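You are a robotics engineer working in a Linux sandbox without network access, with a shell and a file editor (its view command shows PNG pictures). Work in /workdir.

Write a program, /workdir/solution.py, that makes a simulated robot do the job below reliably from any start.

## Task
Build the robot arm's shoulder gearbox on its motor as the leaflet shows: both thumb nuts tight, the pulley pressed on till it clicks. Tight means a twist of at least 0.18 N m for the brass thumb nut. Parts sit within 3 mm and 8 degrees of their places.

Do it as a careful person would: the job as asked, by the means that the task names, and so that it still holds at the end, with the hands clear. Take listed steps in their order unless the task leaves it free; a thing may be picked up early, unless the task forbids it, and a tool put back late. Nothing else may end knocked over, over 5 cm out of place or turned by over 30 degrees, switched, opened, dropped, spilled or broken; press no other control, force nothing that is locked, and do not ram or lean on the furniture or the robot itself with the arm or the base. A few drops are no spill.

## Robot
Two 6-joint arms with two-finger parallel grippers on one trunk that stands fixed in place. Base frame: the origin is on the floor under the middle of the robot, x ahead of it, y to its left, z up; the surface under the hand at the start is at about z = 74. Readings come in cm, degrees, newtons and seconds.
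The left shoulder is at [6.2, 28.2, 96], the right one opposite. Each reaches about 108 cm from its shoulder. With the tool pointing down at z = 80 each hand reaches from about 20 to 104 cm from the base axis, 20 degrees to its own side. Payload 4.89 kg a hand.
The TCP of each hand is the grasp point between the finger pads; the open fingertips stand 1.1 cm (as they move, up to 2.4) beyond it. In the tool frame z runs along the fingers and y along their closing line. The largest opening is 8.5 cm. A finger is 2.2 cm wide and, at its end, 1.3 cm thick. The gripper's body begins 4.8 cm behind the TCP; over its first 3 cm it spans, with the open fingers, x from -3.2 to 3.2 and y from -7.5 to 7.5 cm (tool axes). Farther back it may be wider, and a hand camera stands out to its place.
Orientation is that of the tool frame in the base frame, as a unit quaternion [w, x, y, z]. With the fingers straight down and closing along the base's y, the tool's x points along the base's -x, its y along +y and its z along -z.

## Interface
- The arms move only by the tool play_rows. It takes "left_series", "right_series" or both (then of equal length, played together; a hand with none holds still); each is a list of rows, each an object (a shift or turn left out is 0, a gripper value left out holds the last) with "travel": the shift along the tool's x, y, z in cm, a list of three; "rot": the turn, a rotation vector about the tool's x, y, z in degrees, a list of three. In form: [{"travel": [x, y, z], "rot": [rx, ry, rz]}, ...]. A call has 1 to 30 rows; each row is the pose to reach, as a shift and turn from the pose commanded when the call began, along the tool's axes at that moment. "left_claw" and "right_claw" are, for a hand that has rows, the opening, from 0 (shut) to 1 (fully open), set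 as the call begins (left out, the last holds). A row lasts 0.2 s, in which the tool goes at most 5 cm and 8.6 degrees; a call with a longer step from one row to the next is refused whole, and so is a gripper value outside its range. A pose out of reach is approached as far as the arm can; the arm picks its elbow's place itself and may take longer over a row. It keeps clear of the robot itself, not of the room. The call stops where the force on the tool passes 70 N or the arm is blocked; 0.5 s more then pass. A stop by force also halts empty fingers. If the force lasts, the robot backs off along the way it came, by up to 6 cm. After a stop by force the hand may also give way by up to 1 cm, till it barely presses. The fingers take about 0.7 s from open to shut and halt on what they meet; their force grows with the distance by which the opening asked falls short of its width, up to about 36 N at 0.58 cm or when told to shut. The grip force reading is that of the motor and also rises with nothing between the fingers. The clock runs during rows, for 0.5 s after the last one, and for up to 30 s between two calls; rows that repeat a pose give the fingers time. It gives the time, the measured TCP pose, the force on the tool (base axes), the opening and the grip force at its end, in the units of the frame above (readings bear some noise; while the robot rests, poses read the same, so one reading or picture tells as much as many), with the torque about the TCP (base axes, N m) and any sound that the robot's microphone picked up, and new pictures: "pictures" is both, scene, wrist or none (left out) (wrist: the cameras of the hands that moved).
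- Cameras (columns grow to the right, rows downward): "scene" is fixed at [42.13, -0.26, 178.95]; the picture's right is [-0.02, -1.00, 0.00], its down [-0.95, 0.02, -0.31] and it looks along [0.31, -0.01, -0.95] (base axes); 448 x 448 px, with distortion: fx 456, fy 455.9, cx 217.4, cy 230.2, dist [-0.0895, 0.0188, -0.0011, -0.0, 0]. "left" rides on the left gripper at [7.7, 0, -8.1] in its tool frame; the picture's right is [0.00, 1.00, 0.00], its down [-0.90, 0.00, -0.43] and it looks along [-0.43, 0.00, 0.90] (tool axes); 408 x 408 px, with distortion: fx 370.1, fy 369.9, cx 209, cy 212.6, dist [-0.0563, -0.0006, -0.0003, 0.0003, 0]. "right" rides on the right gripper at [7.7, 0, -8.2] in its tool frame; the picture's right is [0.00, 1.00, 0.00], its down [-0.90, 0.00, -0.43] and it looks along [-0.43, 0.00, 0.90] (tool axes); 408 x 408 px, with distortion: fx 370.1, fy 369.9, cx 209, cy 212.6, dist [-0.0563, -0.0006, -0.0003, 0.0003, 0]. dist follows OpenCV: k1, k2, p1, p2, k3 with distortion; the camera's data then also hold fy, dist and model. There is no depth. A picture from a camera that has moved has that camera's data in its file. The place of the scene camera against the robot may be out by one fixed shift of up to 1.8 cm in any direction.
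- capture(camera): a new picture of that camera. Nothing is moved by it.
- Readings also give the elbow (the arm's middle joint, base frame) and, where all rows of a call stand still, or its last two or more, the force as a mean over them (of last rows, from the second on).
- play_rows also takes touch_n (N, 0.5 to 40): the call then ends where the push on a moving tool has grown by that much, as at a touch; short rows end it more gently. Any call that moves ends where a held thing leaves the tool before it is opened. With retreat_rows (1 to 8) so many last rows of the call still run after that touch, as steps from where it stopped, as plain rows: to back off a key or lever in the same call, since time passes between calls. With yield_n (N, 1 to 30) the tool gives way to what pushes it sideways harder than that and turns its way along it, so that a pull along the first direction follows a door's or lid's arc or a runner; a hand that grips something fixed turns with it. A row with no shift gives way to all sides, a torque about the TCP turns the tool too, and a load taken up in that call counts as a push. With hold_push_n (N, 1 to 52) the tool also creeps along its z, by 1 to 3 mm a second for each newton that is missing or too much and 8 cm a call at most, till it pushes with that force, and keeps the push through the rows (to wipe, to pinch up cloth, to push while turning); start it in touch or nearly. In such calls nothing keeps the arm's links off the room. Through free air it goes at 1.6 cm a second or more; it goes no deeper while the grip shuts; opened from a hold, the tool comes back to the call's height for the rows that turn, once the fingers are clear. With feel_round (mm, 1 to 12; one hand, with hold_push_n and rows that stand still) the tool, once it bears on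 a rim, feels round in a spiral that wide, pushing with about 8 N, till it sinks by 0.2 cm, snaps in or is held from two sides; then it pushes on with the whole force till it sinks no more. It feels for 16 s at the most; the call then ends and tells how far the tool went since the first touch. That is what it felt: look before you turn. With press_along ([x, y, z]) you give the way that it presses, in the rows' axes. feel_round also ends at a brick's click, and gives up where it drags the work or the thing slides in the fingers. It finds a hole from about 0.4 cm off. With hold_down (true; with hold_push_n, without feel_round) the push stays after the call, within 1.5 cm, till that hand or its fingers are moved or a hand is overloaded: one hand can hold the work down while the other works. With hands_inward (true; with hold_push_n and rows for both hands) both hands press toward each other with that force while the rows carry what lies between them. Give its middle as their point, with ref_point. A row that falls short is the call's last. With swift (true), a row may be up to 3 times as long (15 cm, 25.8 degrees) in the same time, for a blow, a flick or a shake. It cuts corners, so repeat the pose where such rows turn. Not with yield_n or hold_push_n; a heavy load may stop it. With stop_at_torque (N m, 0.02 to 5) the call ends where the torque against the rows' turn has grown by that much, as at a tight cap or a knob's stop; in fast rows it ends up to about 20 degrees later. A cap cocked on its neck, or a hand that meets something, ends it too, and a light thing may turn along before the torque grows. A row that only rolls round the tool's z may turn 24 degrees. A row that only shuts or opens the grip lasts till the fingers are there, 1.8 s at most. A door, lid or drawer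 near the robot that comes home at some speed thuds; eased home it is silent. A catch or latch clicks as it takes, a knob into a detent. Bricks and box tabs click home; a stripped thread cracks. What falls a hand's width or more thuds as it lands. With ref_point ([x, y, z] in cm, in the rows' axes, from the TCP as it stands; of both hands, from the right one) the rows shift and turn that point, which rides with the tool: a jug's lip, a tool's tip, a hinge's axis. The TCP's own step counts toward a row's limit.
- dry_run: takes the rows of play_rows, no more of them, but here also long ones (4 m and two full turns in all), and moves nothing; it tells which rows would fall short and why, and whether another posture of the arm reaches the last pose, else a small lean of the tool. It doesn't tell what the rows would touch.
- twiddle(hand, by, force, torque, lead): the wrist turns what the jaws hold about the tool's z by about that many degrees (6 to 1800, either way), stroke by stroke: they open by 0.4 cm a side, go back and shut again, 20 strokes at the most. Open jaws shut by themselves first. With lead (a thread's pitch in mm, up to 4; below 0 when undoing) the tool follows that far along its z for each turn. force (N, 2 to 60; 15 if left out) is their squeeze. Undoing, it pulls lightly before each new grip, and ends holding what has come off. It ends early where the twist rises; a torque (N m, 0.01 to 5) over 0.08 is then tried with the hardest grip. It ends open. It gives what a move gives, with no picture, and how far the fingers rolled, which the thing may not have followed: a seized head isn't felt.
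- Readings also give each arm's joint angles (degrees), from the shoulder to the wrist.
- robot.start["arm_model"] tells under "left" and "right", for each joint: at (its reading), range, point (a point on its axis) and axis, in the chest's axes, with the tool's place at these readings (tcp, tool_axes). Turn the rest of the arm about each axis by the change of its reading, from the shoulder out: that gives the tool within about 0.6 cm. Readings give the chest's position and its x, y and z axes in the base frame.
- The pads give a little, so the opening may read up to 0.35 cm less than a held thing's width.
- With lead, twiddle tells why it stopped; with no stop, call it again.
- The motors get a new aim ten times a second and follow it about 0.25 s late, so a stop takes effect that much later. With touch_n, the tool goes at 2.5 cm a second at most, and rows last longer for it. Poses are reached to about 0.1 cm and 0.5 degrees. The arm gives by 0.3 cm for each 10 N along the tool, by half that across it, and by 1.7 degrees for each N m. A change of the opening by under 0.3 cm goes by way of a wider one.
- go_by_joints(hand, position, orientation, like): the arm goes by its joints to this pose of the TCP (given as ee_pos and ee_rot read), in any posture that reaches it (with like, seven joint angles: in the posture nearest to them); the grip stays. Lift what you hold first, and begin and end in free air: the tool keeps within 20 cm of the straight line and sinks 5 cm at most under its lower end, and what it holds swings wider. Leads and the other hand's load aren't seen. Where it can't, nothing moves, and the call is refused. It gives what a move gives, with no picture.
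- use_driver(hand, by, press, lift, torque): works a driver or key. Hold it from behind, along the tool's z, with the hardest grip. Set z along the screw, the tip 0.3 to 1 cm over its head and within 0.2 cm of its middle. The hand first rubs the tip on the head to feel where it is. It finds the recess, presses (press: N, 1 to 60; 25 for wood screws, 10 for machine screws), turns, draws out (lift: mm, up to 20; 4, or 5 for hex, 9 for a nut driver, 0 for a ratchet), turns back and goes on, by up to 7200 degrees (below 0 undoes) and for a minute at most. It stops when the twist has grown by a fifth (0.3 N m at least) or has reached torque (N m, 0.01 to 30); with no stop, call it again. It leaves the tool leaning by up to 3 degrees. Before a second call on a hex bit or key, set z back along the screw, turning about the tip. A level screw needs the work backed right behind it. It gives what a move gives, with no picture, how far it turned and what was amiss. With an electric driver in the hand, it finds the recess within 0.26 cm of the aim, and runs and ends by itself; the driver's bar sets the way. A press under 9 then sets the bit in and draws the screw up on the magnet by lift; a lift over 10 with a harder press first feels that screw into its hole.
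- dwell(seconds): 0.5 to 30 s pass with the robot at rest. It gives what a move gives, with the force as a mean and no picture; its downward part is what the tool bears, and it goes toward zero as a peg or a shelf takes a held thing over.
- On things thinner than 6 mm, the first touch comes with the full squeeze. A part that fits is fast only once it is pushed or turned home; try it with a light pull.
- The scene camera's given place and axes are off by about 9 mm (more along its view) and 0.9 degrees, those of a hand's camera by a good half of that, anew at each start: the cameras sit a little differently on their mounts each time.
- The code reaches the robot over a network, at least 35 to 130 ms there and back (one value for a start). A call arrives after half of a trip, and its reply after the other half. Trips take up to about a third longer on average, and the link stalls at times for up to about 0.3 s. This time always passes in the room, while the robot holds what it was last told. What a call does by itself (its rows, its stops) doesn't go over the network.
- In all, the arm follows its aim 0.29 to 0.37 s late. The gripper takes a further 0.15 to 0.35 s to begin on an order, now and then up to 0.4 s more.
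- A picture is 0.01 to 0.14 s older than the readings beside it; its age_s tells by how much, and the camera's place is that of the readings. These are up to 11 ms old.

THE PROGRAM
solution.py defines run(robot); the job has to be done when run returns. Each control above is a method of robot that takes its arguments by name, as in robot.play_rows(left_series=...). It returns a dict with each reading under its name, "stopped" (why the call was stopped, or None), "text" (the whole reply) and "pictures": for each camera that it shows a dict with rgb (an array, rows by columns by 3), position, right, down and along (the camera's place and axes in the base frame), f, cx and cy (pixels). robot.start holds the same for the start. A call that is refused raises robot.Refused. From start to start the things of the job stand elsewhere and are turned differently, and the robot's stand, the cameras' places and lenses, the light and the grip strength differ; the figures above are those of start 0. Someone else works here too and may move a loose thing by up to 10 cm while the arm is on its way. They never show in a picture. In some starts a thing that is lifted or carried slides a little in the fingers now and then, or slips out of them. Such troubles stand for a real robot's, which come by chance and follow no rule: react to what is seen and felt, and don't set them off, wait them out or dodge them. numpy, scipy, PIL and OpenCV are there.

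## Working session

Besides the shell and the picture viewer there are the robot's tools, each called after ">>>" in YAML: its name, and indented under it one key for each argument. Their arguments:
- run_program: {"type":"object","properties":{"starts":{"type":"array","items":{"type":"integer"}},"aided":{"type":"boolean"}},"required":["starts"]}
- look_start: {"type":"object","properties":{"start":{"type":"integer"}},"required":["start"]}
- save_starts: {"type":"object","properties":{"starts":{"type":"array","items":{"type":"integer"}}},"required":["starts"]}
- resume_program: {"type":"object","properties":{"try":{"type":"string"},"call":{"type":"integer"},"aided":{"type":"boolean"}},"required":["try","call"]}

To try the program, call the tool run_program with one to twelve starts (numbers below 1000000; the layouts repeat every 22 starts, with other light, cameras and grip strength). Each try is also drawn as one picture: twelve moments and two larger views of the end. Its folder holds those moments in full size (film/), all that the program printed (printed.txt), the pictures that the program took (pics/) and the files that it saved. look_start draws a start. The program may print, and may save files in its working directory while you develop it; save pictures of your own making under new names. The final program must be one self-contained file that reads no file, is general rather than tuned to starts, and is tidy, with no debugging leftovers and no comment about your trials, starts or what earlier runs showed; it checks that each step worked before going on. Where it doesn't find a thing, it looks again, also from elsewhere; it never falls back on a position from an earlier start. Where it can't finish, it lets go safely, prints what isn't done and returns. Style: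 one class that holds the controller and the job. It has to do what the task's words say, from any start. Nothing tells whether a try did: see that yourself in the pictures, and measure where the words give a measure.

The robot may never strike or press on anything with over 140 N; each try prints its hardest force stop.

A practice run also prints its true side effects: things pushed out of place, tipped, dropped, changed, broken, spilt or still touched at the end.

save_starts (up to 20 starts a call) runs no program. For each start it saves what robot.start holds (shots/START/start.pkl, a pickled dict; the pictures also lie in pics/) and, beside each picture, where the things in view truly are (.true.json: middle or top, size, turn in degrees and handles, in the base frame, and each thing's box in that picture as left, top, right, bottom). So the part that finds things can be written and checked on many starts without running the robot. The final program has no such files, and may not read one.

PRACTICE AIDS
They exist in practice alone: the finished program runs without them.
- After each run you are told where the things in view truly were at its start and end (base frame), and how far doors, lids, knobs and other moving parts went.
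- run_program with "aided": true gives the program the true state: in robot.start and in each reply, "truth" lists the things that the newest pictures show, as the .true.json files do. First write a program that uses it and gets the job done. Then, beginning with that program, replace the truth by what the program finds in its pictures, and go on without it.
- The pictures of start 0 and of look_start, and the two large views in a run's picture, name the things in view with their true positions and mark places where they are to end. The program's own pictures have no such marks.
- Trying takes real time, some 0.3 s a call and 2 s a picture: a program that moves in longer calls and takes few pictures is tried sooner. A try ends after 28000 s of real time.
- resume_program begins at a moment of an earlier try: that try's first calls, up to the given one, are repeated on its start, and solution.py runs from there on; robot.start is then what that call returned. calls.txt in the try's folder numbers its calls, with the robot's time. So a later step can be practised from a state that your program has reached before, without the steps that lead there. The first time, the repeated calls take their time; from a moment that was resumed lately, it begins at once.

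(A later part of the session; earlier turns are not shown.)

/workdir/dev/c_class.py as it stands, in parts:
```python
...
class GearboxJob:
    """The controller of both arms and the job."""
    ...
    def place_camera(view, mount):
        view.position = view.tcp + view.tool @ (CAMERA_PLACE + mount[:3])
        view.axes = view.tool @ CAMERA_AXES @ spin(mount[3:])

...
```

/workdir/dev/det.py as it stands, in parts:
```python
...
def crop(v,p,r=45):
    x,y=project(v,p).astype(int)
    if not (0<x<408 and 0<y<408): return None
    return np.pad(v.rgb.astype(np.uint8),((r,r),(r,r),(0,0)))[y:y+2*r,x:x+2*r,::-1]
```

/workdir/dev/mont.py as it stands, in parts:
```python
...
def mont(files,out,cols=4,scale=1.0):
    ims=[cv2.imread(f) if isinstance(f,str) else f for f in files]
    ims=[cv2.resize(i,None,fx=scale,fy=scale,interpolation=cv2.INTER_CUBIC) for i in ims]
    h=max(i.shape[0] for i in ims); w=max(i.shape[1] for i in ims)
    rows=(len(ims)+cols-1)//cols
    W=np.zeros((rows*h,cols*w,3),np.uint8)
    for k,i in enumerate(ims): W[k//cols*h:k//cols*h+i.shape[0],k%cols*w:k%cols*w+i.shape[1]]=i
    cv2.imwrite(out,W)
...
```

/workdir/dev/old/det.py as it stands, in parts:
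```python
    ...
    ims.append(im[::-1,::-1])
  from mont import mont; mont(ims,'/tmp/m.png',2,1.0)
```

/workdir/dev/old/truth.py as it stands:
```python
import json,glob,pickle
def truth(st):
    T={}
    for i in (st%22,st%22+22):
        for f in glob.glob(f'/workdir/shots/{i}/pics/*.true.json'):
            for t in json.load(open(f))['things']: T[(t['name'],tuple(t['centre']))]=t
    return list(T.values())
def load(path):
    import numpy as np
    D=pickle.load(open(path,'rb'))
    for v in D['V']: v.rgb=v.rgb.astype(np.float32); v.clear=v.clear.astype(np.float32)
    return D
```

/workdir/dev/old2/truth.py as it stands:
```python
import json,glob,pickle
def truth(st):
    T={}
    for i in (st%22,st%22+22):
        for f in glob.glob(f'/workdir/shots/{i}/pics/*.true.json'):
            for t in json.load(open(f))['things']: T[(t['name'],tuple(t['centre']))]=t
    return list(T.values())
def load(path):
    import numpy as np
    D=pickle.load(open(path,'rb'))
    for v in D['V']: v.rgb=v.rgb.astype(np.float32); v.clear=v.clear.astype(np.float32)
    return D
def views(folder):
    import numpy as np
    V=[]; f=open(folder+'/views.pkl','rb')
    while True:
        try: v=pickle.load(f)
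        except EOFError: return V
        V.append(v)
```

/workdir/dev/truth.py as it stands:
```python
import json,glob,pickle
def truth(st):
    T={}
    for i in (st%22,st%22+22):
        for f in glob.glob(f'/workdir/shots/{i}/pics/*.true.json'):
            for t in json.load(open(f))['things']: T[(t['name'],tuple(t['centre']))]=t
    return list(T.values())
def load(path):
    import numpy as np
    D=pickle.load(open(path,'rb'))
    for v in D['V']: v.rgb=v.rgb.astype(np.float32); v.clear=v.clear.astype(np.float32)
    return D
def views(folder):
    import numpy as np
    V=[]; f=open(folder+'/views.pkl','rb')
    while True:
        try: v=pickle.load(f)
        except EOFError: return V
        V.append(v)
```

>>> run_program:
  starts: [6,11,17,18,19,20,0,4,8,13]
  aided: true

```text
start 6: the program ran to its end; ended at 585 s after 309 calls; force stops 0; side effects: none; picture: runs/024_start6/film.png
truly, at the start (base frame, cm): steel bearing middle [74.6, 22.4, 74.6], turned -160.0 degrees; steel bearing middle [72.5, 27.9, 74.6], turned 43.0 degrees; orange lobed disc middle [65.5, 1.3, 74.6], turned 148.0 degrees; steel ring pin middle [68.7, -11.6, 75.7], turned -76.0 degrees; steel ring pin middle [91.7, -31.6, 75.7], turned -41.0 degrees; steel ring pin middle [80.8, 13.8, 75.7], turned -126.0 degrees; steel ring pin middle [70.8, -6.6, 75.7], turned 16.0 degrees; steel ring pin middle [87.6, -35.0, 75.7], turned -129.0 degrees; steel ring pin middle [87.3, -11.0, 75.7], turned -164.0 degrees; steel ring pin middle [77.5, -37.5, 75.7], turned 166.0 degrees; teal output rotor middle [92.2, -3.3, 76.8], turned 167.0 degrees; white gearbox cover middle [89.9, 24.9, 74.8], turned -105.0 degrees; brass thumb nut middle [85.9, -27.8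, 74.7], turned -69.0 degrees; brass thumb nut middle [91.7, -13.1, 74.7], turned 180.0 degrees; white timing pulley middle [81.7, -14.5, 74.9], turned -83.0 degrees; shoulder motor middle [81.0, 0.0, 79.3], turned -90.0 degrees
truly, at the end (base frame, cm): steel bearing middle [74.6, 22.4, 74.6], turned -160.0 degrees; steel bearing middle [72.5, 27.9, 74.6], turned 43.0 degrees; orange lobed disc middle [65.5, 1.3, 74.6], turned 148.0 degrees; steel ring pin middle [68.7, -11.6, 75.7], turned -76.0 degrees; steel ring pin middle [91.7, -31.6, 75.7], turned -41.0 degrees; steel ring pin middle [80.2, 1.9, 81.0], turned -132.0 degrees; steel ring pin middle [70.7, -6.6, 75.7], turned 2.0 degrees; steel ring pin middle [87.6, -35.0, 75.7], turned -129.0 degrees; steel ring pin middle [87.3, -11.0, 75.7], turned -164.0 degrees; steel ring pin middle [77.5, -37.5, 75.7], turned 166.0 degrees; teal output rotor middle [92.9, -3.1, 75.6], turned 34.0 degrees; white gearbox cover middle [86.5, 6.4, 75.8], turned -74.0 degrees; brass thumb nut middle [85.9, -27.8, 74.7], turned -69.0 degrees; brass thumb nut middle [83.4, 1.5, 81.1], turned -130.0 degrees; white timing pulley middle [83.5, -9.9, 76.1], turned 91.0 degrees

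start 11: the program ran to its end; ended at 592 s after 340 calls; force stops 0; side effects: none; picture: runs/024_start11/film.png
truly, at the start (base frame, cm): steel bearing middle [69.1, -1.3, 74.6], turned 132.0 degrees; steel bearing middle [92.7, 35.6, 74.6], turned -33.0 degrees; orange lobed disc middle [68.0, 25.0, 74.6], turned -165.0 degrees; steel ring pin middle [99.6, -10.0, 75.7], turned 142.0 degrees; steel ring pin middle [69.7, 17.4, 75.7], turned -87.0 degrees; steel ring pin middle [69.7, 6.7, 75.7], turned 8.0 degrees; steel ring pin middle [79.6, -3.4, 75.7], turned 145.0 degrees; steel ring pin middle [95.4, 14.7, 75.7], turned -19.0 degrees; steel ring pin middle [72.0, 13.5, 75.7], turned -101.0 degrees; steel ring pin middle [80.3, -14.1, 75.7], turned 81.0 degrees; teal output rotor middle [69.4, 38.2, 76.8], turned -39.0 degrees; white gearbox cover middle [81.5, 31.9, 74.8], turned 173.0 degrees; brass thumb nut middle [65.2, 3.2, 74.7], turned -90.0 degrees; brass thumb nut middle [88.8, -9.6, 74.7], turned 118.0 degrees; white timing pulley middle [92.3, 1.8, 74.9], turned 133.0 degrees; shoulder motor middle [81.0, 10.0, 79.3], turned -90.0 degrees
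truly, at the end (base frame, cm): steel bearing middle [69.1, -1.3, 74.6], turned 132.0 degrees; steel bearing middle [92.4, 25.4, 74.6], turned -43.0 degrees; orange lobed disc middle [68.0, 25.0, 74.6], turned -165.0 degrees; steel ring pin middle [99.6, -10.0, 75.7], turned 142.0 degrees; steel ring pin middle [73.5, 15.2, 74.6], turned -156.0 degrees; steel ring pin middle [76.8, 7.0, 75.6], turned 52.0 degrees; steel ring pin middle [79.6, -3.4, 75.7], turned 145.0 degrees; steel ring pin middle [95.4, 14.7, 75.7], turned -19.0 degrees; steel ring pin middle [72.0, 13.5, 75.7], turned -101.0 degrees; steel ring pin middle [80.3, -14.1, 75.7], turned 81.0 degrees; teal output rotor middle [66.9, 35.3, 76.9], turned -109.0 degrees; white gearbox cover middle [81.5, 31.9, 74.8], turned 173.0 degrees; brass thumb nut middle [73.1, 9.4, 74.7], turned -100.0 degrees; brass thumb nut middle [88.8, -9.6, 74.7], turned 118.0 degrees; white timing pulley middle [96.4, 23.9, 74.9], turned 26.0 degrees

start 17: the program ran to its end; ended at 303 s after 156 calls; force stops 0; side effects: gb rotor on the floor; picture: runs/024_start17/film.png
truly, at the start (base frame, cm): steel bearing middle [68.0, 26.8, 74.6], turned -106.0 degrees; steel bearing middle [72.8, 2.3, 74.6], turned 1.0 degrees; orange lobed disc middle [68.8, 38.9, 74.6], turned -159.0 degrees; steel ring pin middle [96.2, 4.9, 75.7], turned 156.0 degrees; steel ring pin middle [90.4, 9.8, 75.7], turned 161.0 degrees; steel ring pin middle [66.7, 4.9, 75.7], turned -123.0 degrees; steel ring pin middle [69.5, 0.6, 75.7], turned -20.0 degrees; steel ring pin middle [69.4, 22.5, 75.7], turned -139.0 degrees; steel ring pin middle [94.5, -9.1, 75.7], turned -83.0 degrees; steel ring pin middle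 [90.6, -21.5, 75.7], turned -31.0 degrees; teal output rotor middle [72.8, 47.0, 76.8], turned 123.0 degrees; white gearbox cover middle [80.8, 30.0, 74.8], turned 97.0 degrees; brass thumb nut middle [66.2, -15.0, 74.7], turned -39.0 degrees; brass thumb nut middle [96.2, 20.2, 74.7], turned 66.0 degrees; white timing pulley middle [75.5, -26.4, 74.9], turned 166.0 degrees; shoulder motor middle [81.0, 10.0, 79.3], turned -90.0 degrees
truly, at the end (base frame, cm): steel bearing middle [68.0, 26.8, 74.6], turned -106.0 degrees; steel bearing middle [72.8, 2.3, 74.6], turned 1.0 degrees; orange lobed disc middle [68.8, 38.9, 74.6], turned -159.0 degrees; steel ring pin middle [96.2, 4.9, 75.7], turned 156.0 degrees; steel ring pin middle [90.4, 9.8, 75.7], turned 161.0 degrees; steel ring pin middle [66.7, 4.9, 75.7], turned -123.0 degrees; steel ring pin middle [69.5, 0.6, 75.7], turned -20.0 degrees; steel ring pin middle [69.4, 22.5, 75.7], turned -139.0 degrees; steel ring pin middle [94.5, -9.1, 75.7], turned -83.0 degrees; steel ring pin middle [90.6, -21.5, 75.7], turned -31.0 degrees; teal output rotor middle [15.3, 31.1, 1.6], turned -135.0 degrees; white gearbox cover middle [80.8, 30.0, 74.8], turned 97.0 degrees; brass thumb nut middle [78.5, 10.7, 81.1], turned -17.0 degrees; brass thumb nut middle [96.2, 20.2, 74.7], turned 66.0 degrees; white timing pulley middle [75.5, -26.4, 74.9], turned 166.0 degrees

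start 18: the program ran to its end; ended at 583 s after 317 calls; force stops 0; side effects: none; picture: runs/024_start18/film.png
truly, at the start (base frame, cm): steel bearing middle [82.8, -11.0, 74.6], turned 77.0 degrees; steel bearing middle [70.2, 14.5, 74.6], turned -158.0 degrees; orange lobed disc middle [78.7, 15.0, 74.6], turned 25.0 degrees; steel ring pin middle [93.5, -8.9, 75.7], turned -176.0 degrees; steel ring pin middle [68.5, 0.0, 75.7], turned -82.0 degrees; steel ring pin middle [92.6, -16.1, 75.7], turned 6.0 degrees; steel ring pin middle [84.3, -18.7, 75.7], turned 100.0 degrees; steel ring pin middle [65.9, -18.4, 75.7], turned 40.0 degrees; steel ring pin middle [64.0, -12.6, 75.7], turned 41.0 degrees; steel ring pin middle [66.2, 8.6, 75.7], turned -39.0 degrees; teal output rotor middle [64.8, 14.2, 76.8], turned -90.0 degrees; white gearbox cover middle [79.2, 29.5, 74.8], turned -19.0 degrees; brass thumb nut middle [67.1, -5.0, 74.7], turned -60.0 degrees; brass thumb nut middle [67.1, -24.0, 74.7], turned 62.0 degrees; white timing pulley middle [95.1, -25.1, 74.9], turned 158.0 degrees; shoulder motor middle [81.0, 0.0, 79.3], turned -90.0 degrees
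truly, at the end (base frame, cm): steel bearing middle [82.8, -11.0, 74.6], turned 77.0 degrees; steel bearing middle [73.9, 13.3, 74.6], turned -48.0 degrees; orange lobed disc middle [78.9, 16.3, 74.6], turned 47.0 degrees; steel ring pin middle [93.5, -8.9, 75.7], turned -176.0 degrees; steel ring pin middle [68.5, 0.0, 75.7], turned -82.0 degrees; steel ring pin middle [92.6, -16.1, 75.7], turned 6.0 degrees; steel ring pin middle [84.3, -18.7, 75.7], turned 100.0 degrees; steel ring pin middle [77.2, -7.0, 76.7], turned 122.0 degrees; steel ring pin middle [64.0, -12.6, 75.7], turned 41.0 degrees; steel ring pin middle [66.2, 8.6, 75.7], turned -39.0 degrees; teal output rotor middle [77.0, 13.8, 76.0], turned -6.0 degrees; white gearbox cover middle [84.2, 14.1, 75.7], turned -61.0 degrees; brass thumb nut middle [72.4, -8.7, 74.7], turned -68.0 degrees; brass thumb nut middle [67.1, -24.0, 74.7], turned 62.0 degrees; white timing pulley middle [88.2, -9.9, 74.9], turned -53.0 degrees

start 19: the program ran to its end; ended at 634 s after 366 calls; force stops 0; side effects: none; picture: runs/024_start19/film.png
truly, at the start (base frame, cm): steel bearing middle [81.2, 26.8, 74.6], turned 161.0 degrees; steel bearing middle [93.7, 43.8, 74.6], turned 65.0 degrees; orange lobed disc middle [84.2, 32.2, 74.6], turned -90.0 degrees; steel ring pin middle [77.4, 12.7, 75.7], turned -154.0 degrees; steel ring pin middle [95.1, 11.0, 75.7], turned 11.0 degrees; steel ring pin middle [96.2, -0.1, 75.7], turned 143.0 degrees; steel ring pin middle [75.2, 3.5, 75.7], turned -65.0 degrees; steel ring pin middle [96.1, 15.5, 75.7], turned 138.0 degrees; steel ring pin middle [71.6, 20.1, 75.7], turned 53.0 degrees; steel ring pin middle [85.7, -18.3, 75.7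], turned 11.0 degrees; teal output rotor middle [87.5, 41.7, 76.8], turned 33.0 degrees; white gearbox cover middle [95.3, 28.4, 74.8], turned -104.0 degrees; brass thumb nut middle [88.5, -10.9, 74.7], turned 46.0 degrees; brass thumb nut middle [101.0, 8.6, 74.7], turned -34.0 degrees; white timing pulley middle [93.0, -16.9, 74.9], turned 103.0 degrees; shoulder motor middle [86.0, 10.0, 79.3], turned -90.0 degrees
truly, at the end (base frame, cm): steel bearing middle [81.0, 27.0, 74.6], turned 165.0 degrees; steel bearing middle [92.0, 41.0, 74.6], turned 174.0 degrees; orange lobed disc middle [83.8, 25.2, 74.6], turned 144.0 degrees; steel ring pin middle [77.4, 12.7, 75.7], turned -154.0 degrees; steel ring pin middle [95.1, 11.0, 75.7], turned 11.0 degrees; steel ring pin middle [96.2, -0.1, 75.7], turned 143.0 degrees; steel ring pin middle [79.0, 6.2, 74.6], turned -26.0 degrees; steel ring pin middle [96.1, 15.5, 75.7], turned 138.0 degrees; steel ring pin middle [71.6, 20.1, 75.7], turned 53.0 degrees; steel ring pin middle [85.7, -18.3, 75.7], turned 11.0 degrees; teal output rotor middle [88.3, 36.6, 76.8], turned 11.0 degrees; white gearbox cover middle [95.3, 28.4, 74.8], turned -104.0 degrees; brass thumb nut middle [74.0, -7.6, 74.7], turned -101.0 degrees; brass thumb nut middle [101.0, 8.6, 74.7], turned -34.0 degrees; white timing pulley middle [76.0, 27.8, 74.9], turned 121.0 degrees

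start 20: the program ran to its end; ended at 561 s after 305 calls; force stops 0; side effects: none; picture: runs/024_start20/film.png
truly, at the start (base frame, cm): steel bearing middle [86.9, 29.7, 74.6], turned 4.0 degrees; steel bearing middle [81.0, 22.8, 74.6], turned 106.0 degrees; orange lobed disc middle [74.5, 30.5, 74.6], turned 176.0 degrees; steel ring pin middle [70.0, 4.5, 75.7], turned -93.0 degrees; steel ring pin middle [92.4, -1.3, 75.7], turned -119.0 degrees; steel ring pin middle [79.0, -25.1, 75.7], turned 101.0 degrees; steel ring pin middle [96.8, -13.4, 75.7], turned 125.0 degrees; steel ring pin middle [83.4, -12.2, 75.7], turned -108.0 degrees; steel ring pin middle [85.6, -15.4, 75.7], turned 51.0 degrees; steel ring pin middle [70.1, -4.1, 75.7], turned -9.0 degrees; teal output rotor middle [86.8, 23.7, 76.8], turned 164.0 degrees; white gearbox cover middle [88.0, 44.8, 74.8], turned -105.0 degrees; brass thumb nut middle [71.5, 17.1, 74.7], turned 100.0 degrees; brass thumb nut middle [91.7, -8.8, 74.7], turned -86.0 degrees; white timing pulley middle [94.5, -22.4, 74.9], turned 13.0 degrees; shoulder motor middle [86.0, 10.0, 79.3], turned -90.0 degrees
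truly, at the end (base frame, cm): steel bearing middle [87.8, 26.9, 74.6], turned 24.0 degrees; orange lobed disc middle [74.5, 30.5, 74.6], turned 176.0 degrees; steel ring pin middle [74.6, 9.0, 74.6], turned -129.0 degrees; steel ring pin middle [92.4, -1.3, 75.7], turned -119.0 degrees; steel ring pin middle [79.0, -25.1, 75.7], turned 101.0 degrees; steel ring pin middle [96.8, -13.4, 75.7], turned 125.0 degrees; steel ring pin middle [83.4, -12.2, 75.7], turned -108.0 degrees; steel ring pin middle [85.6, -15.4, 75.7], turned 51.0 degrees; steel ring pin middle [85.5, 5.9, 82.1], turned 0.0 degrees; teal output rotor middle [86.1, 13.0, 83.2], turned 84.0 degrees; white gearbox cover middle [78.6, 22.7, 74.9], turned -174.0 degrees; brass thumb nut middle [76.0, 17.9, 75.4], turned -158.0 degrees; brass thumb nut middle [91.7, -8.8, 74.7], turned -86.0 degrees; white timing pulley middle [94.5, -22.4, 74.9], turned 13.0 degrees

start 0: the program ran to its end; ended at 464 s after 255 calls; force stops 0; side effects: none; picture: runs/024_start0/film.png
truly, at the start (base frame, cm): steel bearing middle [95.7, 7.8, 74.6], turned 27.0 degrees; steel bearing middle [71.4, 14.0, 74.6], turned -114.0 degrees; orange lobed disc middle [84.0, -4.2, 74.6], turned 109.0 degrees; steel ring pin middle [72.8, 19.0, 75.7], turned -64.0 degrees; steel ring pin middle [84.5, -14.3, 75.7], turned 155.0 degrees; steel ring pin middle [82.1, 24.3, 75.7], turned 122.0 degrees; steel ring pin middle [89.9, 9.6, 75.7], turned 145.0 degrees; steel ring pin middle [88.6, 23.8, 75.7], turned 51.0 degrees; steel ring pin middle [66.1, -14.5, 75.7], turned -22.0 degrees; steel ring pin middle [65.7, 11.6, 75.7], turned -71.0 degrees; teal output rotor middle [76.8, 45.8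, 76.8], turned 6.0 degrees; white gearbox cover middle [97.1, 36.3, 74.8], turned 15.0 degrees; brass thumb nut middle [64.9, -20.8, 74.7], turned 109.0 degrees; brass thumb nut middle [68.7, 6.2, 74.7], turned -94.0 degrees; white timing pulley middle [93.4, -11.1, 74.9], turned -168.0 degrees; shoulder motor middle [81.0, 10.0, 79.3], turned -90.0 degrees
truly, at the end (base frame, cm): steel bearing middle [95.7, 7.8, 74.6], turned 27.0 degrees; steel bearing middle [71.4, 14.0, 74.6], turned -114.0 degrees; orange lobed disc middle [84.0, -4.2, 74.6], turned 109.0 degrees; steel ring pin middle [82.2, 9.3, 82.1], turned -66.0 degrees; steel ring pin middle [84.5, -14.3, 75.7], turned 155.0 degrees; steel ring pin middle [82.1, 24.3, 75.7], turned 122.0 degrees; steel ring pin middle [82.3, 11.7, 82.1], turned 82.0 degrees; steel ring pin middle [88.6, 23.8, 75.7], turned 51.0 degrees; steel ring pin middle [66.1, -14.5, 75.7], turned -22.0 degrees; steel ring pin middle [65.7, 11.6, 75.7], turned -71.0 degrees; teal output rotor middle [76.8, 45.8, 76.8], turned 6.0 degrees; white gearbox cover middle [97.1, 36.3, 74.8], turned 15.0 degrees; brass thumb nut middle [64.9, -20.8, 74.7], turned 109.0 degrees; brass thumb nut middle [70.9, 7.7, 74.7], turned 14.0 degrees; white timing pulley middle [76.0, 15.2, 75.9], turned -141.0 degrees

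start 4: the program ran to its end; ended at 588 s after 321 calls; force stops 0; side effects: none; picture: runs/024_start4/film.png
truly, at the start (base frame, cm): steel bearing middle [70.0, 16.2, 74.6], turned -122.0 degrees; steel bearing middle [85.5, 6.7, 74.6], turned 28.0 degrees; orange lobed disc middle [77.6, 18.6, 74.6], turned -101.0 degrees; steel ring pin middle [65.8, -20.4, 75.7], turned 52.0 degrees; steel ring pin middle [68.5, -13.0, 75.7], turned 90.0 degrees; steel ring pin middle [92.7, -9.3, 75.7], turned 119.0 degrees; steel ring pin middle [64.8, -12.0, 75.7], turned -123.0 degrees; steel ring pin middle [65.1, -8.2, 75.7], turned -79.0 degrees; steel ring pin middle [82.3, -28.1, 75.7], turned -129.0 degrees; steel ring pin middle [64.8, -30.0, 75.7], turned -115.0 degrees; teal output rotor middle [77.4, 27.0, 76.8], turned 156.0 degrees; white gearbox cover middle [67.8, 2.5, 74.8], turned 70.0 degrees; brass thumb nut middle [90.6, -38.3, 74.7], turned 118.0 degrees; brass thumb nut middle [91.1, 1.6, 74.7], turned -179.0 degrees; white timing pulley middle [92.8, -27.9, 74.9], turned 43.0 degrees; shoulder motor middle [81.0, -5.0, 79.3], turned -90.0 degrees
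truly, at the end (base frame, cm): steel bearing middle [67.6, 3.5, 76.2], turned -149.0 degrees; steel bearing middle [85.5, 6.7, 74.6], turned 28.0 degrees; orange lobed disc middle [79.7, 6.2, 74.6], turned -169.0 degrees; steel ring pin middle [65.8, -20.4, 75.7], turned 52.0 degrees; steel ring pin middle [68.5, -13.0, 75.7], turned 90.0 degrees; steel ring pin middle [92.7, -9.3, 75.7], turned 119.0 degrees; steel ring pin middle [64.8, -12.0, 75.7], turned -123.0 degrees; steel ring pin middle [65.1, -8.2, 75.7], turned -79.0 degrees; steel ring pin middle [81.2, -15.1, 74.6], turned 143.0 degrees; steel ring pin middle [90.1, -27.7, 74.6], turned -24.0 degrees; teal output rotor middle [74.4, 7.5, 75.6], turned 164.0 degrees; white gearbox cover middle [67.8, 2.5, 74.8], turned 70.0 degrees; brass thumb nut middle [85.6, -35.2, 74.7], turned 11.0 degrees; brass thumb nut middle [91.1, 1.6, 74.7], turned -179.0 degrees; white timing pulley middle [92.9, -28.0, 74.9], turned 42.0 degrees

start 8: the program ran to its end; ended at 624 s after 337 calls; force stops 0; side effects: none; picture: runs/024_start8/film.png
truly, at the start (base frame, cm): steel bearing middle [90.6, -12.0, 74.6], turned 166.0 degrees; steel bearing middle [70.2, 4.5, 74.6], turned -11.0 degrees; orange lobed disc middle [83.6, -20.5, 74.6], turned 67.0 degrees; steel ring pin middle [80.2, -39.0, 75.7], turned -66.0 degrees; steel ring pin middle [72.7, -11.8, 75.7], turned -125.0 degrees; steel ring pin middle [67.8, -10.5, 75.7], turned -163.0 degrees; steel ring pin middle [71.6, -1.4, 75.7], turned -153.0 degrees; steel ring pin middle [89.5, -6.0, 75.7], turned 124.0 degrees; steel ring pin middle [63.9, -26.1, 75.7], turned 107.0 degrees; steel ring pin middle [64.4, -30.5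, 75.7], turned -56.0 degrees; teal output rotor middle [71.6, 28.7, 76.8], turned -89.0 degrees; white gearbox cover middle [79.5, 14.4, 74.8], turned -151.0 degrees; brass thumb nut middle [71.1, -42.4, 74.7], turned 119.0 degrees; brass thumb nut middle [65.8, -21.1, 74.7], turned 179.0 degrees; white timing pulley middle [90.3, -30.8, 74.9], turned 118.0 degrees; shoulder motor middle [81.0, -5.0, 79.3], turned -90.0 degrees
truly, at the end (base frame, cm): steel bearing middle [90.6, -12.0, 74.6], turned 166.0 degrees; steel bearing middle [70.2, 4.5, 74.6], turned -11.0 degrees; orange lobed disc middle [82.8, -7.8, 81.0], turned 116.0 degrees; steel ring pin middle [78.2, -12.3, 75.6], turned 4.0 degrees; steel ring pin middle [72.7, -11.8, 75.7], turned -125.0 degrees; steel ring pin middle [67.8, -10.5, 75.7], turned -163.0 degrees; steel ring pin middle [72.1, -1.9, 74.6], turned -140.0 degrees; steel ring pin middle [89.5, -6.0, 75.7], turned 124.0 degrees; steel ring pin middle [63.9, -26.1, 75.7], turned 107.0 degrees; steel ring pin middle [64.4, -30.5, 75.7], turned -56.0 degrees; teal output rotor middle [78.3, -6.2, 81.9], turned 164.0 degrees; white gearbox cover middle [79.5, 14.4, 74.8], turned -151.0 degrees; brass thumb nut middle [73.2, -42.5, 75.4], turned 93.0 degrees; brass thumb nut middle [65.8, -21.1, 74.7], turned 179.0 degrees; white timing pulley middle [82.7, -25.9, 74.9], turned 54.0 degrees

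start 13: the program ran to its end; ended at 609 s after 332 calls; force stops 0; side effects: gb pin5 on the floor; picture: runs/024_start13/film.png
truly, at the start (base frame, cm): steel bearing middle [92.6, -10.2, 74.6], turned 105.0 degrees; steel bearing middle [66.7, 18.3, 74.6], turned -109.0 degrees; orange lobed disc middle [64.2, -9.1, 74.6], turned -86.0 degrees; steel ring pin middle [69.1, -32.9, 75.7], turned -176.0 degrees; steel ring pin middle [88.3, -31.9, 75.7], turned -89.0 degrees; steel ring pin middle [93.7, -16.5, 75.7], turned 121.0 degrees; steel ring pin middle [83.8, -16.4, 75.7], turned 97.0 degrees; steel ring pin middle [69.3, -18.2, 75.7], turned 139.0 degrees; steel ring pin middle [65.1, -3.9, 75.7], turned 63.0 degrees; steel ring pin middle [85.0, -33.4, 75.7], turned 63.0 degrees; teal output rotor middle [66.7, 24.6, 76.8], turned -117.0 degrees; white gearbox cover middle [82.8, 15.7, 74.8], turned 166.0 degrees; brass thumb nut middle [63.7, 7.0, 74.7], turned 150.0 degrees; brass thumb nut middle [92.6, -4.3, 74.7], turned 167.0 degrees; white timing pulley middle [86.2, -22.2, 74.9], turned 81.0 degrees; shoulder motor middle [81.0, 0.0, 79.3], turned -90.0 degrees
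truly, at the end (base frame, cm): steel bearing middle [92.6, -10.2, 74.6], turned 105.0 degrees; steel bearing middle [74.2, 6.9, 75.0], turned -90.0 degrees; orange lobed disc middle [64.2, -9.1, 74.6], turned -86.0 degrees; steel ring pin middle [69.1, -32.9, 75.7], turned -176.0 degrees; steel ring pin middle [88.3, -31.9, 75.7], turned -89.0 degrees; steel ring pin middle [93.7, -16.5, 75.7], turned 121.0 degrees; steel ring pin middle [83.8, -16.4, 75.7], turned 97.0 degrees; steel ring pin middle [69.3, -18.2, 75.7], turned 139.0 degrees; steel ring pin middle [48.8, 8.4, 0.6], turned -107.0 degrees; steel ring pin middle [85.0, -33.4, 75.7], turned 63.0 degrees; teal output rotor middle [74.6, 18.7, 75.6], turned -116.0 degrees; white gearbox cover middle [82.8, 15.7, 74.8], turned 166.0 degrees; brass thumb nut middle [77.8, 5.9, 75.7], turned 128.0 degrees; brass thumb nut middle [70.8, 0.2, 74.7], turned 93.0 degrees; white timing pulley middle [91.2, -22.5, 74.9], turned 95.0 degrees
```

```bash
cd /workdir/dev; for f in ../runs/024_start*/out.txt; do echo == $f; grep -E "^(DROP|x |Trace|DONE|Trouble|[A-Za-z]*Error)" $f | sed -e "s/array//g; s/'foot_top_z'/z/; s/  */ /g" | cut -c1-230; done
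```

```text
== ../runs/024_start0/out.txt
DROP pin way from [ 1.24 -0.92 3.52] -> [(([ 1.2 , -0.69, 1.71]), [1.2, 1.2, 3.4], {'yaw': -66.0, 'tilt': 0, z: [80.4, 83.8]})]
DROP pin way from [1.46 1.9 5.93] -> [(([1.3 , 1.71, 1.71]), [1.2, 1.2, 3.4], {'yaw': 82.0, 'tilt': 0, z: [80.4, 83.8]})]
DROP pulley way from [-4.72 4.88 4.26] -> [(([-5. , 5.21, -4.49]), [4.2, 4.2, 1.8], {'yaw': -141.0, 'tilt': 0, z: [75.0, 76.8]})]
DROP nut way from [-7.36 0.09 1.79] -> [(([-10.1 , -2.29, -5.69]), [2.8, 2.8, 1.4], {'yaw': 14.0, 'tilt': 180, z: [74.0, 75.4]})]
x the seat of the bearing is out of reach
DONE 464.1 255
== ../runs/024_start11/out.txt
DROP rotor tilt from [-13.42 26.03 -0.93] -> [(([-14.09, 25.31, -3.48]), [4.4, 4.4, 5.5], {'yaw': -109.0, 'tilt': 57, z: [72.8, 80.9]})]
DROP pin way from [-6.14 2.56 1.8 ] -> [(([-7.49, 5.21, -5.78]), [1.2, 1.2, 3.4], {'yaw': -156.0, 'tilt': 90, z: [73.8, 75.4]})]
DROP pulley tilt from [10.53 14.05 3.55] -> [(([15.41, 13.91, -5.48]), [4.2, 4.2, 1.8], {'yaw': 26.0, 'tilt': 180, z: [74.0, 75.8]})]
DROP bearing tilt from [ 7.44 14.07 3.57] -> [(([11.41, 15.41, -5.78]), [2.0, 2.0, 1.3], {'yaw': -43.0, 'tilt': 0, z: [74.0, 75.3]})]
DROP nut way from [-7.87 -0.46 1.81] -> [(([-7.89, -0.59, -5.68]), [2.8, 2.8, 1.4], {'yaw': -100.0, 'tilt': 0, z: [74.0, 75.4]})]
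DROP pin way from [-7.3 -1.34 1. ] -> [(([-4.19, -2.99, -4.78]), [1.2, 1.2, 3.4], {'yaw': 52.0, 'tilt': 90, z: [74.8, 76.4]})]
DONE 591.6 340
== ../runs/024_start13/out.txt
DROP nut way from [-3.28 6.04 6.13] -> [(([-3.18, 5.9 , -4.69]), [2.8, 2.8, 1.4], {'yaw': 128.0, 'tilt': 0, z: [75.0, 76.4]})]
DROP rotor tilt from [-10.6 25.5 -0.91] -> [(([-6.38, 18.7 , -4.79]), [4.4, 4.4, 5.5], {'yaw': -116.0, 'tilt': 113, z: [72.1, 79.0]})]
DROP pin way from [-7.09 -3.33 0.65] -> [(([-32.18, 8.4 , -79.79]), [1.2, 1.2, 3.4], {'yaw': -107.0, 'tilt': 90, z: [-0.2, 1.4]})]
DROP bearing way from [-5.53 6.81 0.65] -> [(([-6.78, 6.9 , -5.39]), [2.0, 2.0, 1.3], {'yaw': -90.0, 'tilt': 90, z: [73.9, 76.1]})]
DROP pulley tilt from [ 7.51 -22.54 -0.39] -> [(([ 10.22, -22.5 , -5.49]), [4.2, 4.2, 1.8], {'yaw': 95.0, 'tilt': 0, z: [74.0, 75.8]})]
DROP nut way from [-6.67 2.59 1.8 ] -> [(([-10.18, 0.2 , -5.69]), [2.8, 2.8, 1.4], {'yaw': 93.0, 'tilt': 180, z: [74.0, 75.4]})]
DONE 609.2 332
== ../runs/024_start17/out.txt
DROP rotor way from [-1.21 5.5 6.02] -> [(([-65.72, 21.08, -78.77]), [4.4, 4.4, 5.5], {'yaw': -135.0, 'tilt': 113, z: [-2.1, 5.3]})]
DROP nut way from [-2.52 0.62 3.89] -> [(([-2.52, 0.68, 0.73]), [2.8, 2.8, 1.4], {'yaw': -17.0, 'tilt': 0, z: [80.4, 81.8]})]
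x the seat of the pin is out of reach
DONE 302.6 156
== ../runs/024_start18/out.txt
DROP rotor way from [-3.83 3.48 4.69] -> [(([-3.78, 13.8 , -4.27]), [4.4, 4.4, 5.5], {'yaw': -7.0, 'tilt': 96, z: [72.7, 79.4]})]
DROP cover way from [-0.6 11.06 6.15] -> [(([ 3.22, 14.1 , -4.67]), [14.0, 8.2, 1.6], {'yaw': -61.0, 'tilt': 14, z: [73.9, 77.6]})]
DROP nut way from [-5.29 -5.51 4.17] -> [(([-8.58, -8.7 , -5.67]), [2.8, 2.8, 1.4], {'yaw': -68.0, 'tilt': 180, z: [74.0, 75.4]})]
DROP pulley way from [ 3.51 -6.1 6.09] -> [(([ 7.22, -9.9 , -5.47]), [4.2, 4.2, 1.8], {'yaw': -53.0, 'tilt': 180, z: [74.0, 75.8]})]
DROP pin way from [-3.77 -6.99 4.79] -> [(([-3.78, -7. , -3.67]), [1.2, 1.2, 3.4], {'yaw': 122.0, 'tilt': 0, z: [75.0, 78.4]})]
DROP bearing tilt from [-12.06 15.02 -0.46] -> [(([-7.08, 13.3 , -5.77]), [2.0, 2.0, 1.3], {'yaw': -48.0, 'tilt': 180, z: [74.0, 75.3]})]
DONE 583.0 317
== ../runs/024_start19/out.txt
DROP disc way from [-0.68 9.06 6.06] -> [(([-2.2 , 15.19, -5.78]), [5.1, 5.6, 1.2], {'yaw': 144.0, 'tilt': 180, z: [74.0, 75.2]})]
DROP pulley tilt from [-13.48 18.52 -0.43] -> [(([-10. , 17.79, -5.48]), [4.2, 4.2, 1.8], {'yaw': 121.0, 'tilt': 0, z: [74.0, 75.8]})]
DROP pin way from [-6.35 -2.37 1.76] -> [(([-7. , -3.81, -5.78]), [1.2, 1.2, 3.4], {'yaw': -26.0, 'tilt': 90, z: [73.8, 75.4]})]
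DROP rotor tilt from [ 1.52 27.51 -0.83] -> [(([ 2.3 , 26.59, -3.58]), [4.4, 4.4, 5.5], {'yaw': 11.0, 'tilt': 0, z: [74.0, 79.5]})]
DROP bearing tilt from [ 9.06 32.06 -0.46] -> [(([ 6. , 30.99, -5.78]), [2.0, 2.0, 1.3], {'yaw': 174.0, 'tilt': 180, z: [74.0, 75.3]})]
DROP nut tilt from [-13.55 -8.47 -0.46] -> [(([-12. , -17.61, -5.68]), [2.8, 2.8, 1.4], {'yaw': -101.0, 'tilt': 180, z: [74.0, 75.4]})]
DONE 634.2 366
== ../runs/024_start20/out.txt
DROP cover way from [0.33 7.44 6.13] -> [(([-7.4 , 11.51, -5.51]), [14.0, 8.2, 1.6], {'yaw': -174.0, 'tilt': 176, z: [73.6, 76.2]})]
DROP pin way from [-9.66 -2.31 -2.55] -> [(([-11.4 , -0.99, -5.81]), [1.2, 1.2, 3.4], {'yaw': -129.0, 'tilt': 90, z: [73.8, 75.4]})]
DROP nut tilt from [-13.48 6.56 -0.4 ] -> [(([-10. , 7.81, -4.91]), [2.8, 2.8, 1.4], {'yaw': -166.0, 'tilt': 130, z: [73.6, 77.5]})]
DROP pin way from [-0.57 -3.95 5.98] -> [(([-0.5 , -4.09, 1.69]), [1.2, 1.2, 3.4], {'yaw': 0.0, 'tilt': 0, z: [80.4, 83.8]})]
DROP rotor way from [0.25 2.86 6.09] -> [(([0.1 , 3.01, 2.79]), [4.4, 4.4, 5.5], {'yaw': 84.0, 'tilt': 0, z: [80.4, 85.9]})]
DROP bearing tilt from [ 1.42 16.98 -0.42] -> [(([ 1.8 , 16.91, -5.81]), [2.0, 2.0, 1.3], {'yaw': 24.0, 'tilt': 0, z: [74.0, 75.3]})]
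DONE 560.8 305
== ../runs/024_start4/out.txt
DROP pin way from [ 0.41 -9.86 5.16] -> [(([ 0.2 , -10.11, -5.78]), [1.2, 1.2, 3.4], {'yaw': 143.0, 'tilt': 90, z: [73.8, 75.4]})]
DROP rotor way from [-0.91 7.57 6.06] -> [(([-6.6 , 12.49, -4.78]), [4.4, 4.4, 5.5], {'yaw': 164.0, 'tilt': 113, z: [71.6, 79.5]})]
DROP disc way from [-1.08 7.04 5.91] -> [(([-1.3 , 11.19, -5.78]), [5.1, 5.6, 1.2], {'yaw': -169.0, 'tilt': 180, z: [74.0, 75.2]})]
DROP pin way from [-1.08 -6.28 6.09] -> [(([ 9.1 , -22.71, -5.78]), [1.2, 1.2, 3.4], {'yaw': -24.0, 'tilt': 90, z: [73.9, 75.3]})]
DROP nut tilt from [ 9.14 -30.99 -0.51] -> [(([ 4.6 , -30.21, -5.68]), [2.8, 2.8, 1.4], {'yaw': 11.0, 'tilt': 180, z: [74.0, 75.4]})]
DROP bearing way from [-2.5 4.7 6.01] -> [(([-13.4 , 8.49, -4.18]), [2.0, 2.0, 1.3], {'yaw': -149.0, 'tilt': 0, z: [75.6, 76.9]})]
DONE 587.8 321
== ../runs/024_start6/out.txt
DROP pin way from [-10.28 -6.59 -4.41] -> [(([-10.29, -6.59, -4.67]), [1.2, 1.2, 3.4], {'yaw': 2.0, 'tilt': 0, z: [74.0, 77.4]})]
DROP cover way from [3.08 8.26 6.08] -> [(([ 5.31, 6.41, -4.57]), [14.0, 8.2, 1.6], {'yaw': -77.0, 'tilt': 0, z: [75.0, 76.6]})]
DROP pin way from [-1.84 3.27 4.9 ] -> [(([-0.49, 2.31, 0.63]), [1.2, 1.2, 3.4], {'yaw': -128.0, 'tilt': 90, z: [80.3, 81.7]})]
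DROP rotor way from [ 5.7 -1.62 3.01] -> [(([11.91, -3.09, -4.77]), [4.4, 4.4, 5.5], {'yaw': 34.0, 'tilt': 113, z: [71.7, 79.4]})]
DROP pulley tilt from [ 4.42 -19.46 -0.44] -> [(([ 2.51, -9.89, -4.27]), [4.2, 4.2, 1.8], {'yaw': 91.0, 'tilt': 90, z: [73.1, 79.1]})]
DROP nut way from [0.95 4.35 6.09] -> [(([2.41, 1.51, 0.73]), [2.8, 2.8, 1.4], {'yaw': -130.0, 'tilt': 180, z: [80.4, 81.8]})]
DONE 584.5 309
== ../runs/024_start8/out.txt
DROP disc way from [ 0.31 -3.49 6.05] -> [(([ 1.8 , -2.8 , 0.62]), [5.1, 5.6, 1.2], {'yaw': 116.0, 'tilt': 0, z: [80.4, 81.6]})]
DROP pin way from [-9.43 3.66 -1.89] -> [(([-8.9 , 3.1 , -5.78]), [1.2, 1.2, 3.4], {'yaw': -140.0, 'tilt': 90, z: [74.0, 75.2]})]
DROP nut tilt from [ -9.05 -37. -0.44] -> [(([ -7.8 , -37.5 , -4.98]), [2.8, 2.8, 1.4], {'yaw': 93.0, 'tilt': 90, z: [73.4, 77.4]})]
DROP pin way from [-2.54 -9.69 3.44] -> [(([-2.8 , -7.3 , -4.78]), [1.2, 1.2, 3.4], {'yaw': 4.0, 'tilt': 90, z: [74.7, 76.4]})]
DROP rotor way from [-0.83 3.65 6.12] -> [(([-2.7 , -1.2 , 1.52]), [4.4, 4.4, 5.5], {'yaw': 164.0, 'tilt': 111, z: [78.1, 85.7]})]
DROP pulley tilt from [ 7.44 -20.62 1.21] -> [(([ 1.7 , -20.9 , -5.48]), [4.2, 4.2, 1.8], {'yaw': 54.0, 'tilt': 180, z: [74.0, 75.8]})]
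DONE 624.2 337
```

```bash
cd /workdir/dev; cat > drops.py <<'E'
exec(open('det.py').read())
def drops(pattern='../runs/024_start*'):
    for folder in sorted(glob.glob(pattern)):
        V=views(folder); f=open(folder+'/drops.pkl','rb')
        while True:
            try: d=pickle.load(f)
            except EOFError: break
            d['views']=[v for v in V if d['first']<v.n<=d['last']]; d['folder']=folder; d['st']=int(folder.split('start')[1]); yield d
E
cat > t13.py <<'E'
exec(open('drops.py').read())
want=sys.argv[1].split(','); ims=[]
for d in drops():
    if d['kind'] in want and d['new'] and d['new'][0]['centre'][2]>70:
        t=d['new'][0]; r={'cover':120,'rotor':65,'disc':60,'pulley':50}.get(d['kind'],36)
        for v in (d['views']*4)[:int(sys.argv[2])]:
            GearboxJob.place_camera(v,v.state['mount'][v.hand]); c=crop(v,np.array(t['centre']),r)
            im=cv2.resize(np.ascontiguousarray(c),(190,190),interpolation=cv2.INTER_CUBIC) if c is not None else np.zeros((190,190,3),np.uint8)
            cv2.putText(im,f"{d['st']} t{t['tilt']} z{t['centre'][2]-74:.1f}",(3,13),0,0.45,(0,255,255),1); ims.append(im)
mont(ims,'/tmp/m.png',8,1)
E
python t13.py nut,pulley,disc 2; cp /tmp/m.png /tmp/m1.png; python t13.py rotor,cover,bearing 2;  grep -h drift ../runs/024_start{6,18}/out.txt
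```

```text
drift 14 [ -5.92 -16.6   10.55] [ 0.12 -0.06 -0.02] [ 0.5  0.3 -0.5]
drift 10 [ -1.53 -10.52   9.37] [-0.08 -0.01 -0.04] [-0.4  0.  -0.9]
drift 7 [-5.53  1.6   7.45] [ 0.08 -0.    0.04] [-0.7 -0.9 -1.1]
drift 7 [ 3.83 -4.91  3.03] [-0.   -0.03 -0.04] [ 0.2 -0.7 -0.3]
drift 15 [-9.84 17.45 10.46] [ 0.12 -0.02 -0.01] [ 0.5 -0.2  0.2]
drift 13 [ 12.08 -10.68   9.4 ] [ 0.22 -0.09 -0.22] [-0.4 -0.3 -0.1]
drift 14 [  1.14 -18.38  10.58] [0.1  0.04 0.05] [ 0.8 -0.2 -0.1]
drift 10 [ 8.43 -0.52  8.52] [ 0.07 -0.03  0.03] [-0.1 -0.3 -0.6]
drift 17 [-10.54  18.86  10.5 ] [-0.01  0.19 -0.01] [ 0.2 -0.5  0.4]
drift 12 [11.36 11.4   9.4 ] [-0.01  0.02 -0.13] [-0.6 -0.6 -0.2]
```

View /tmp/m1.png

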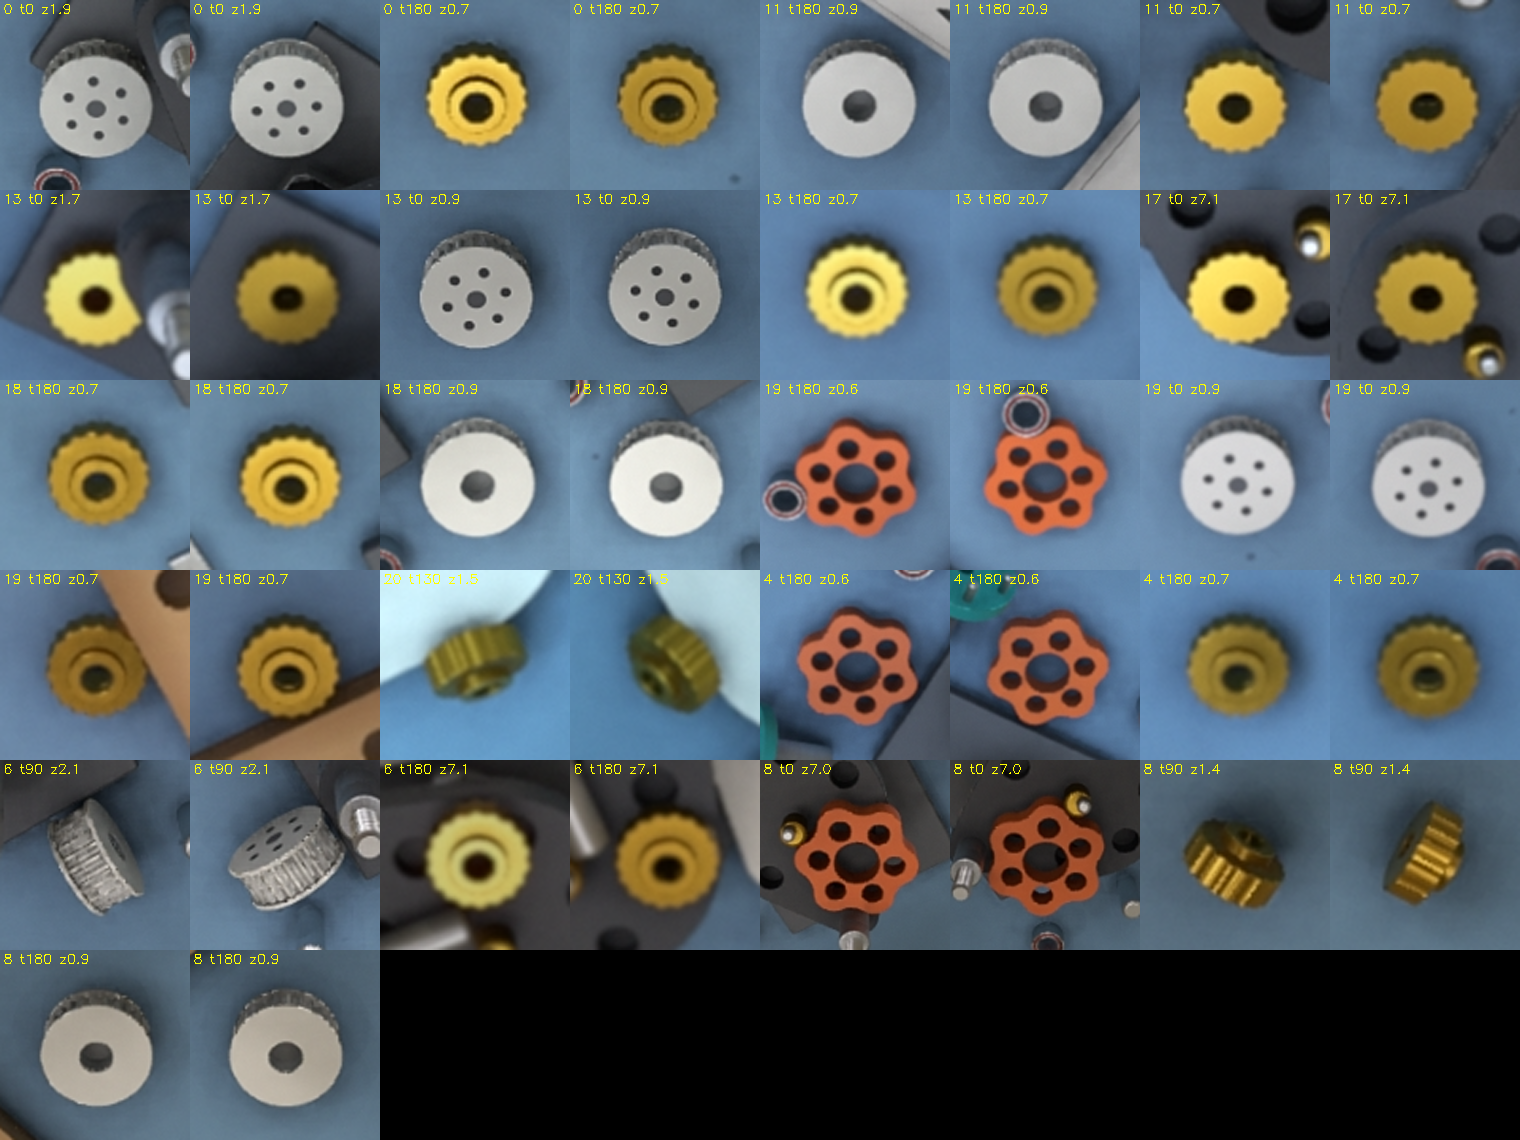

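View /tmp/m.png

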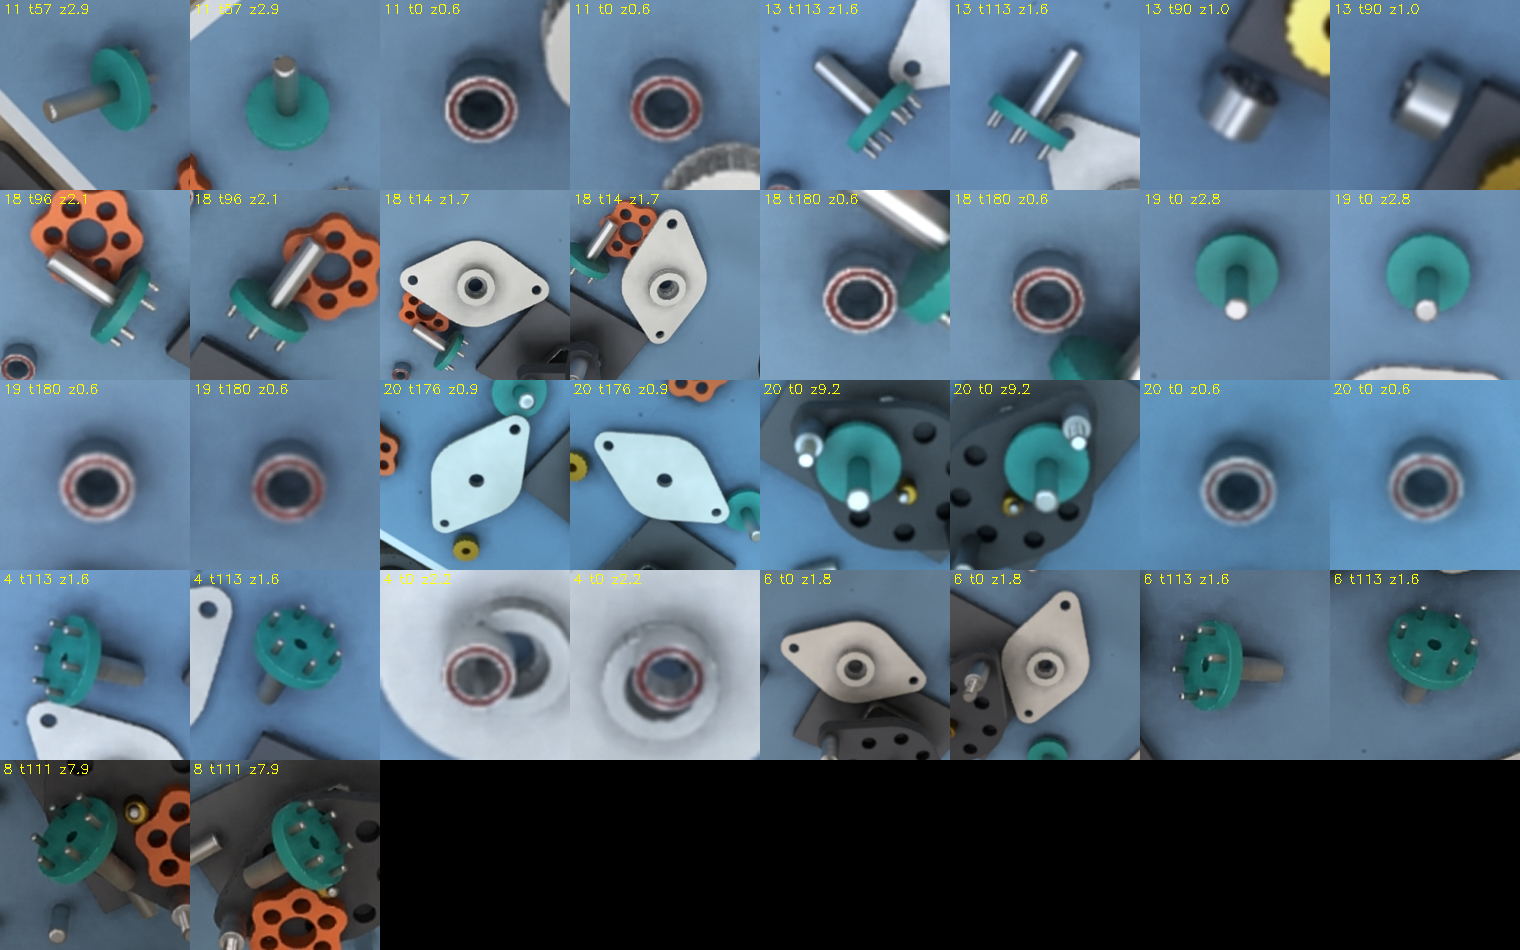

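```bash
cd /workdir/dev; python t13.py pin 4; cp /tmp/m.png /tmp/m1.png; cat > t14.py <<'E'
exec(open('drops.py').read())
ims=[]
for d in drops():
    if d['kind']=='end' and d['st'] in (8,11,6):
        for v in d['views']: ims.append(np.ascontiguousarray(v.rgb[...,::-1]))
mont(ims,'/tmp/m.png',4,0.95)
E
python t14.py; python - <<'E'
import sys; sys.path.insert(0,'/workdir/dev')
from truth import *
for st in range(22):
    print(st,{(t['name'],t['tilt'],t['centre'][2]) for t in truth(st) if t.get('tilt')})
E
```

```text
0 set()
1 {('steel ring pin', 90, 74.6)}
2 set()
3 set()
4 set()
5 set()
6 set()
7 set()
8 set()
9 {('steel ring pin', 99, 74.8)}
10 set()
11 set()
12 {('steel ring pin', 90, 74.6)}
13 set()
14 set()
15 set()
16 set()
17 set()
18 set()
19 set()
20 set()
21 set()
```

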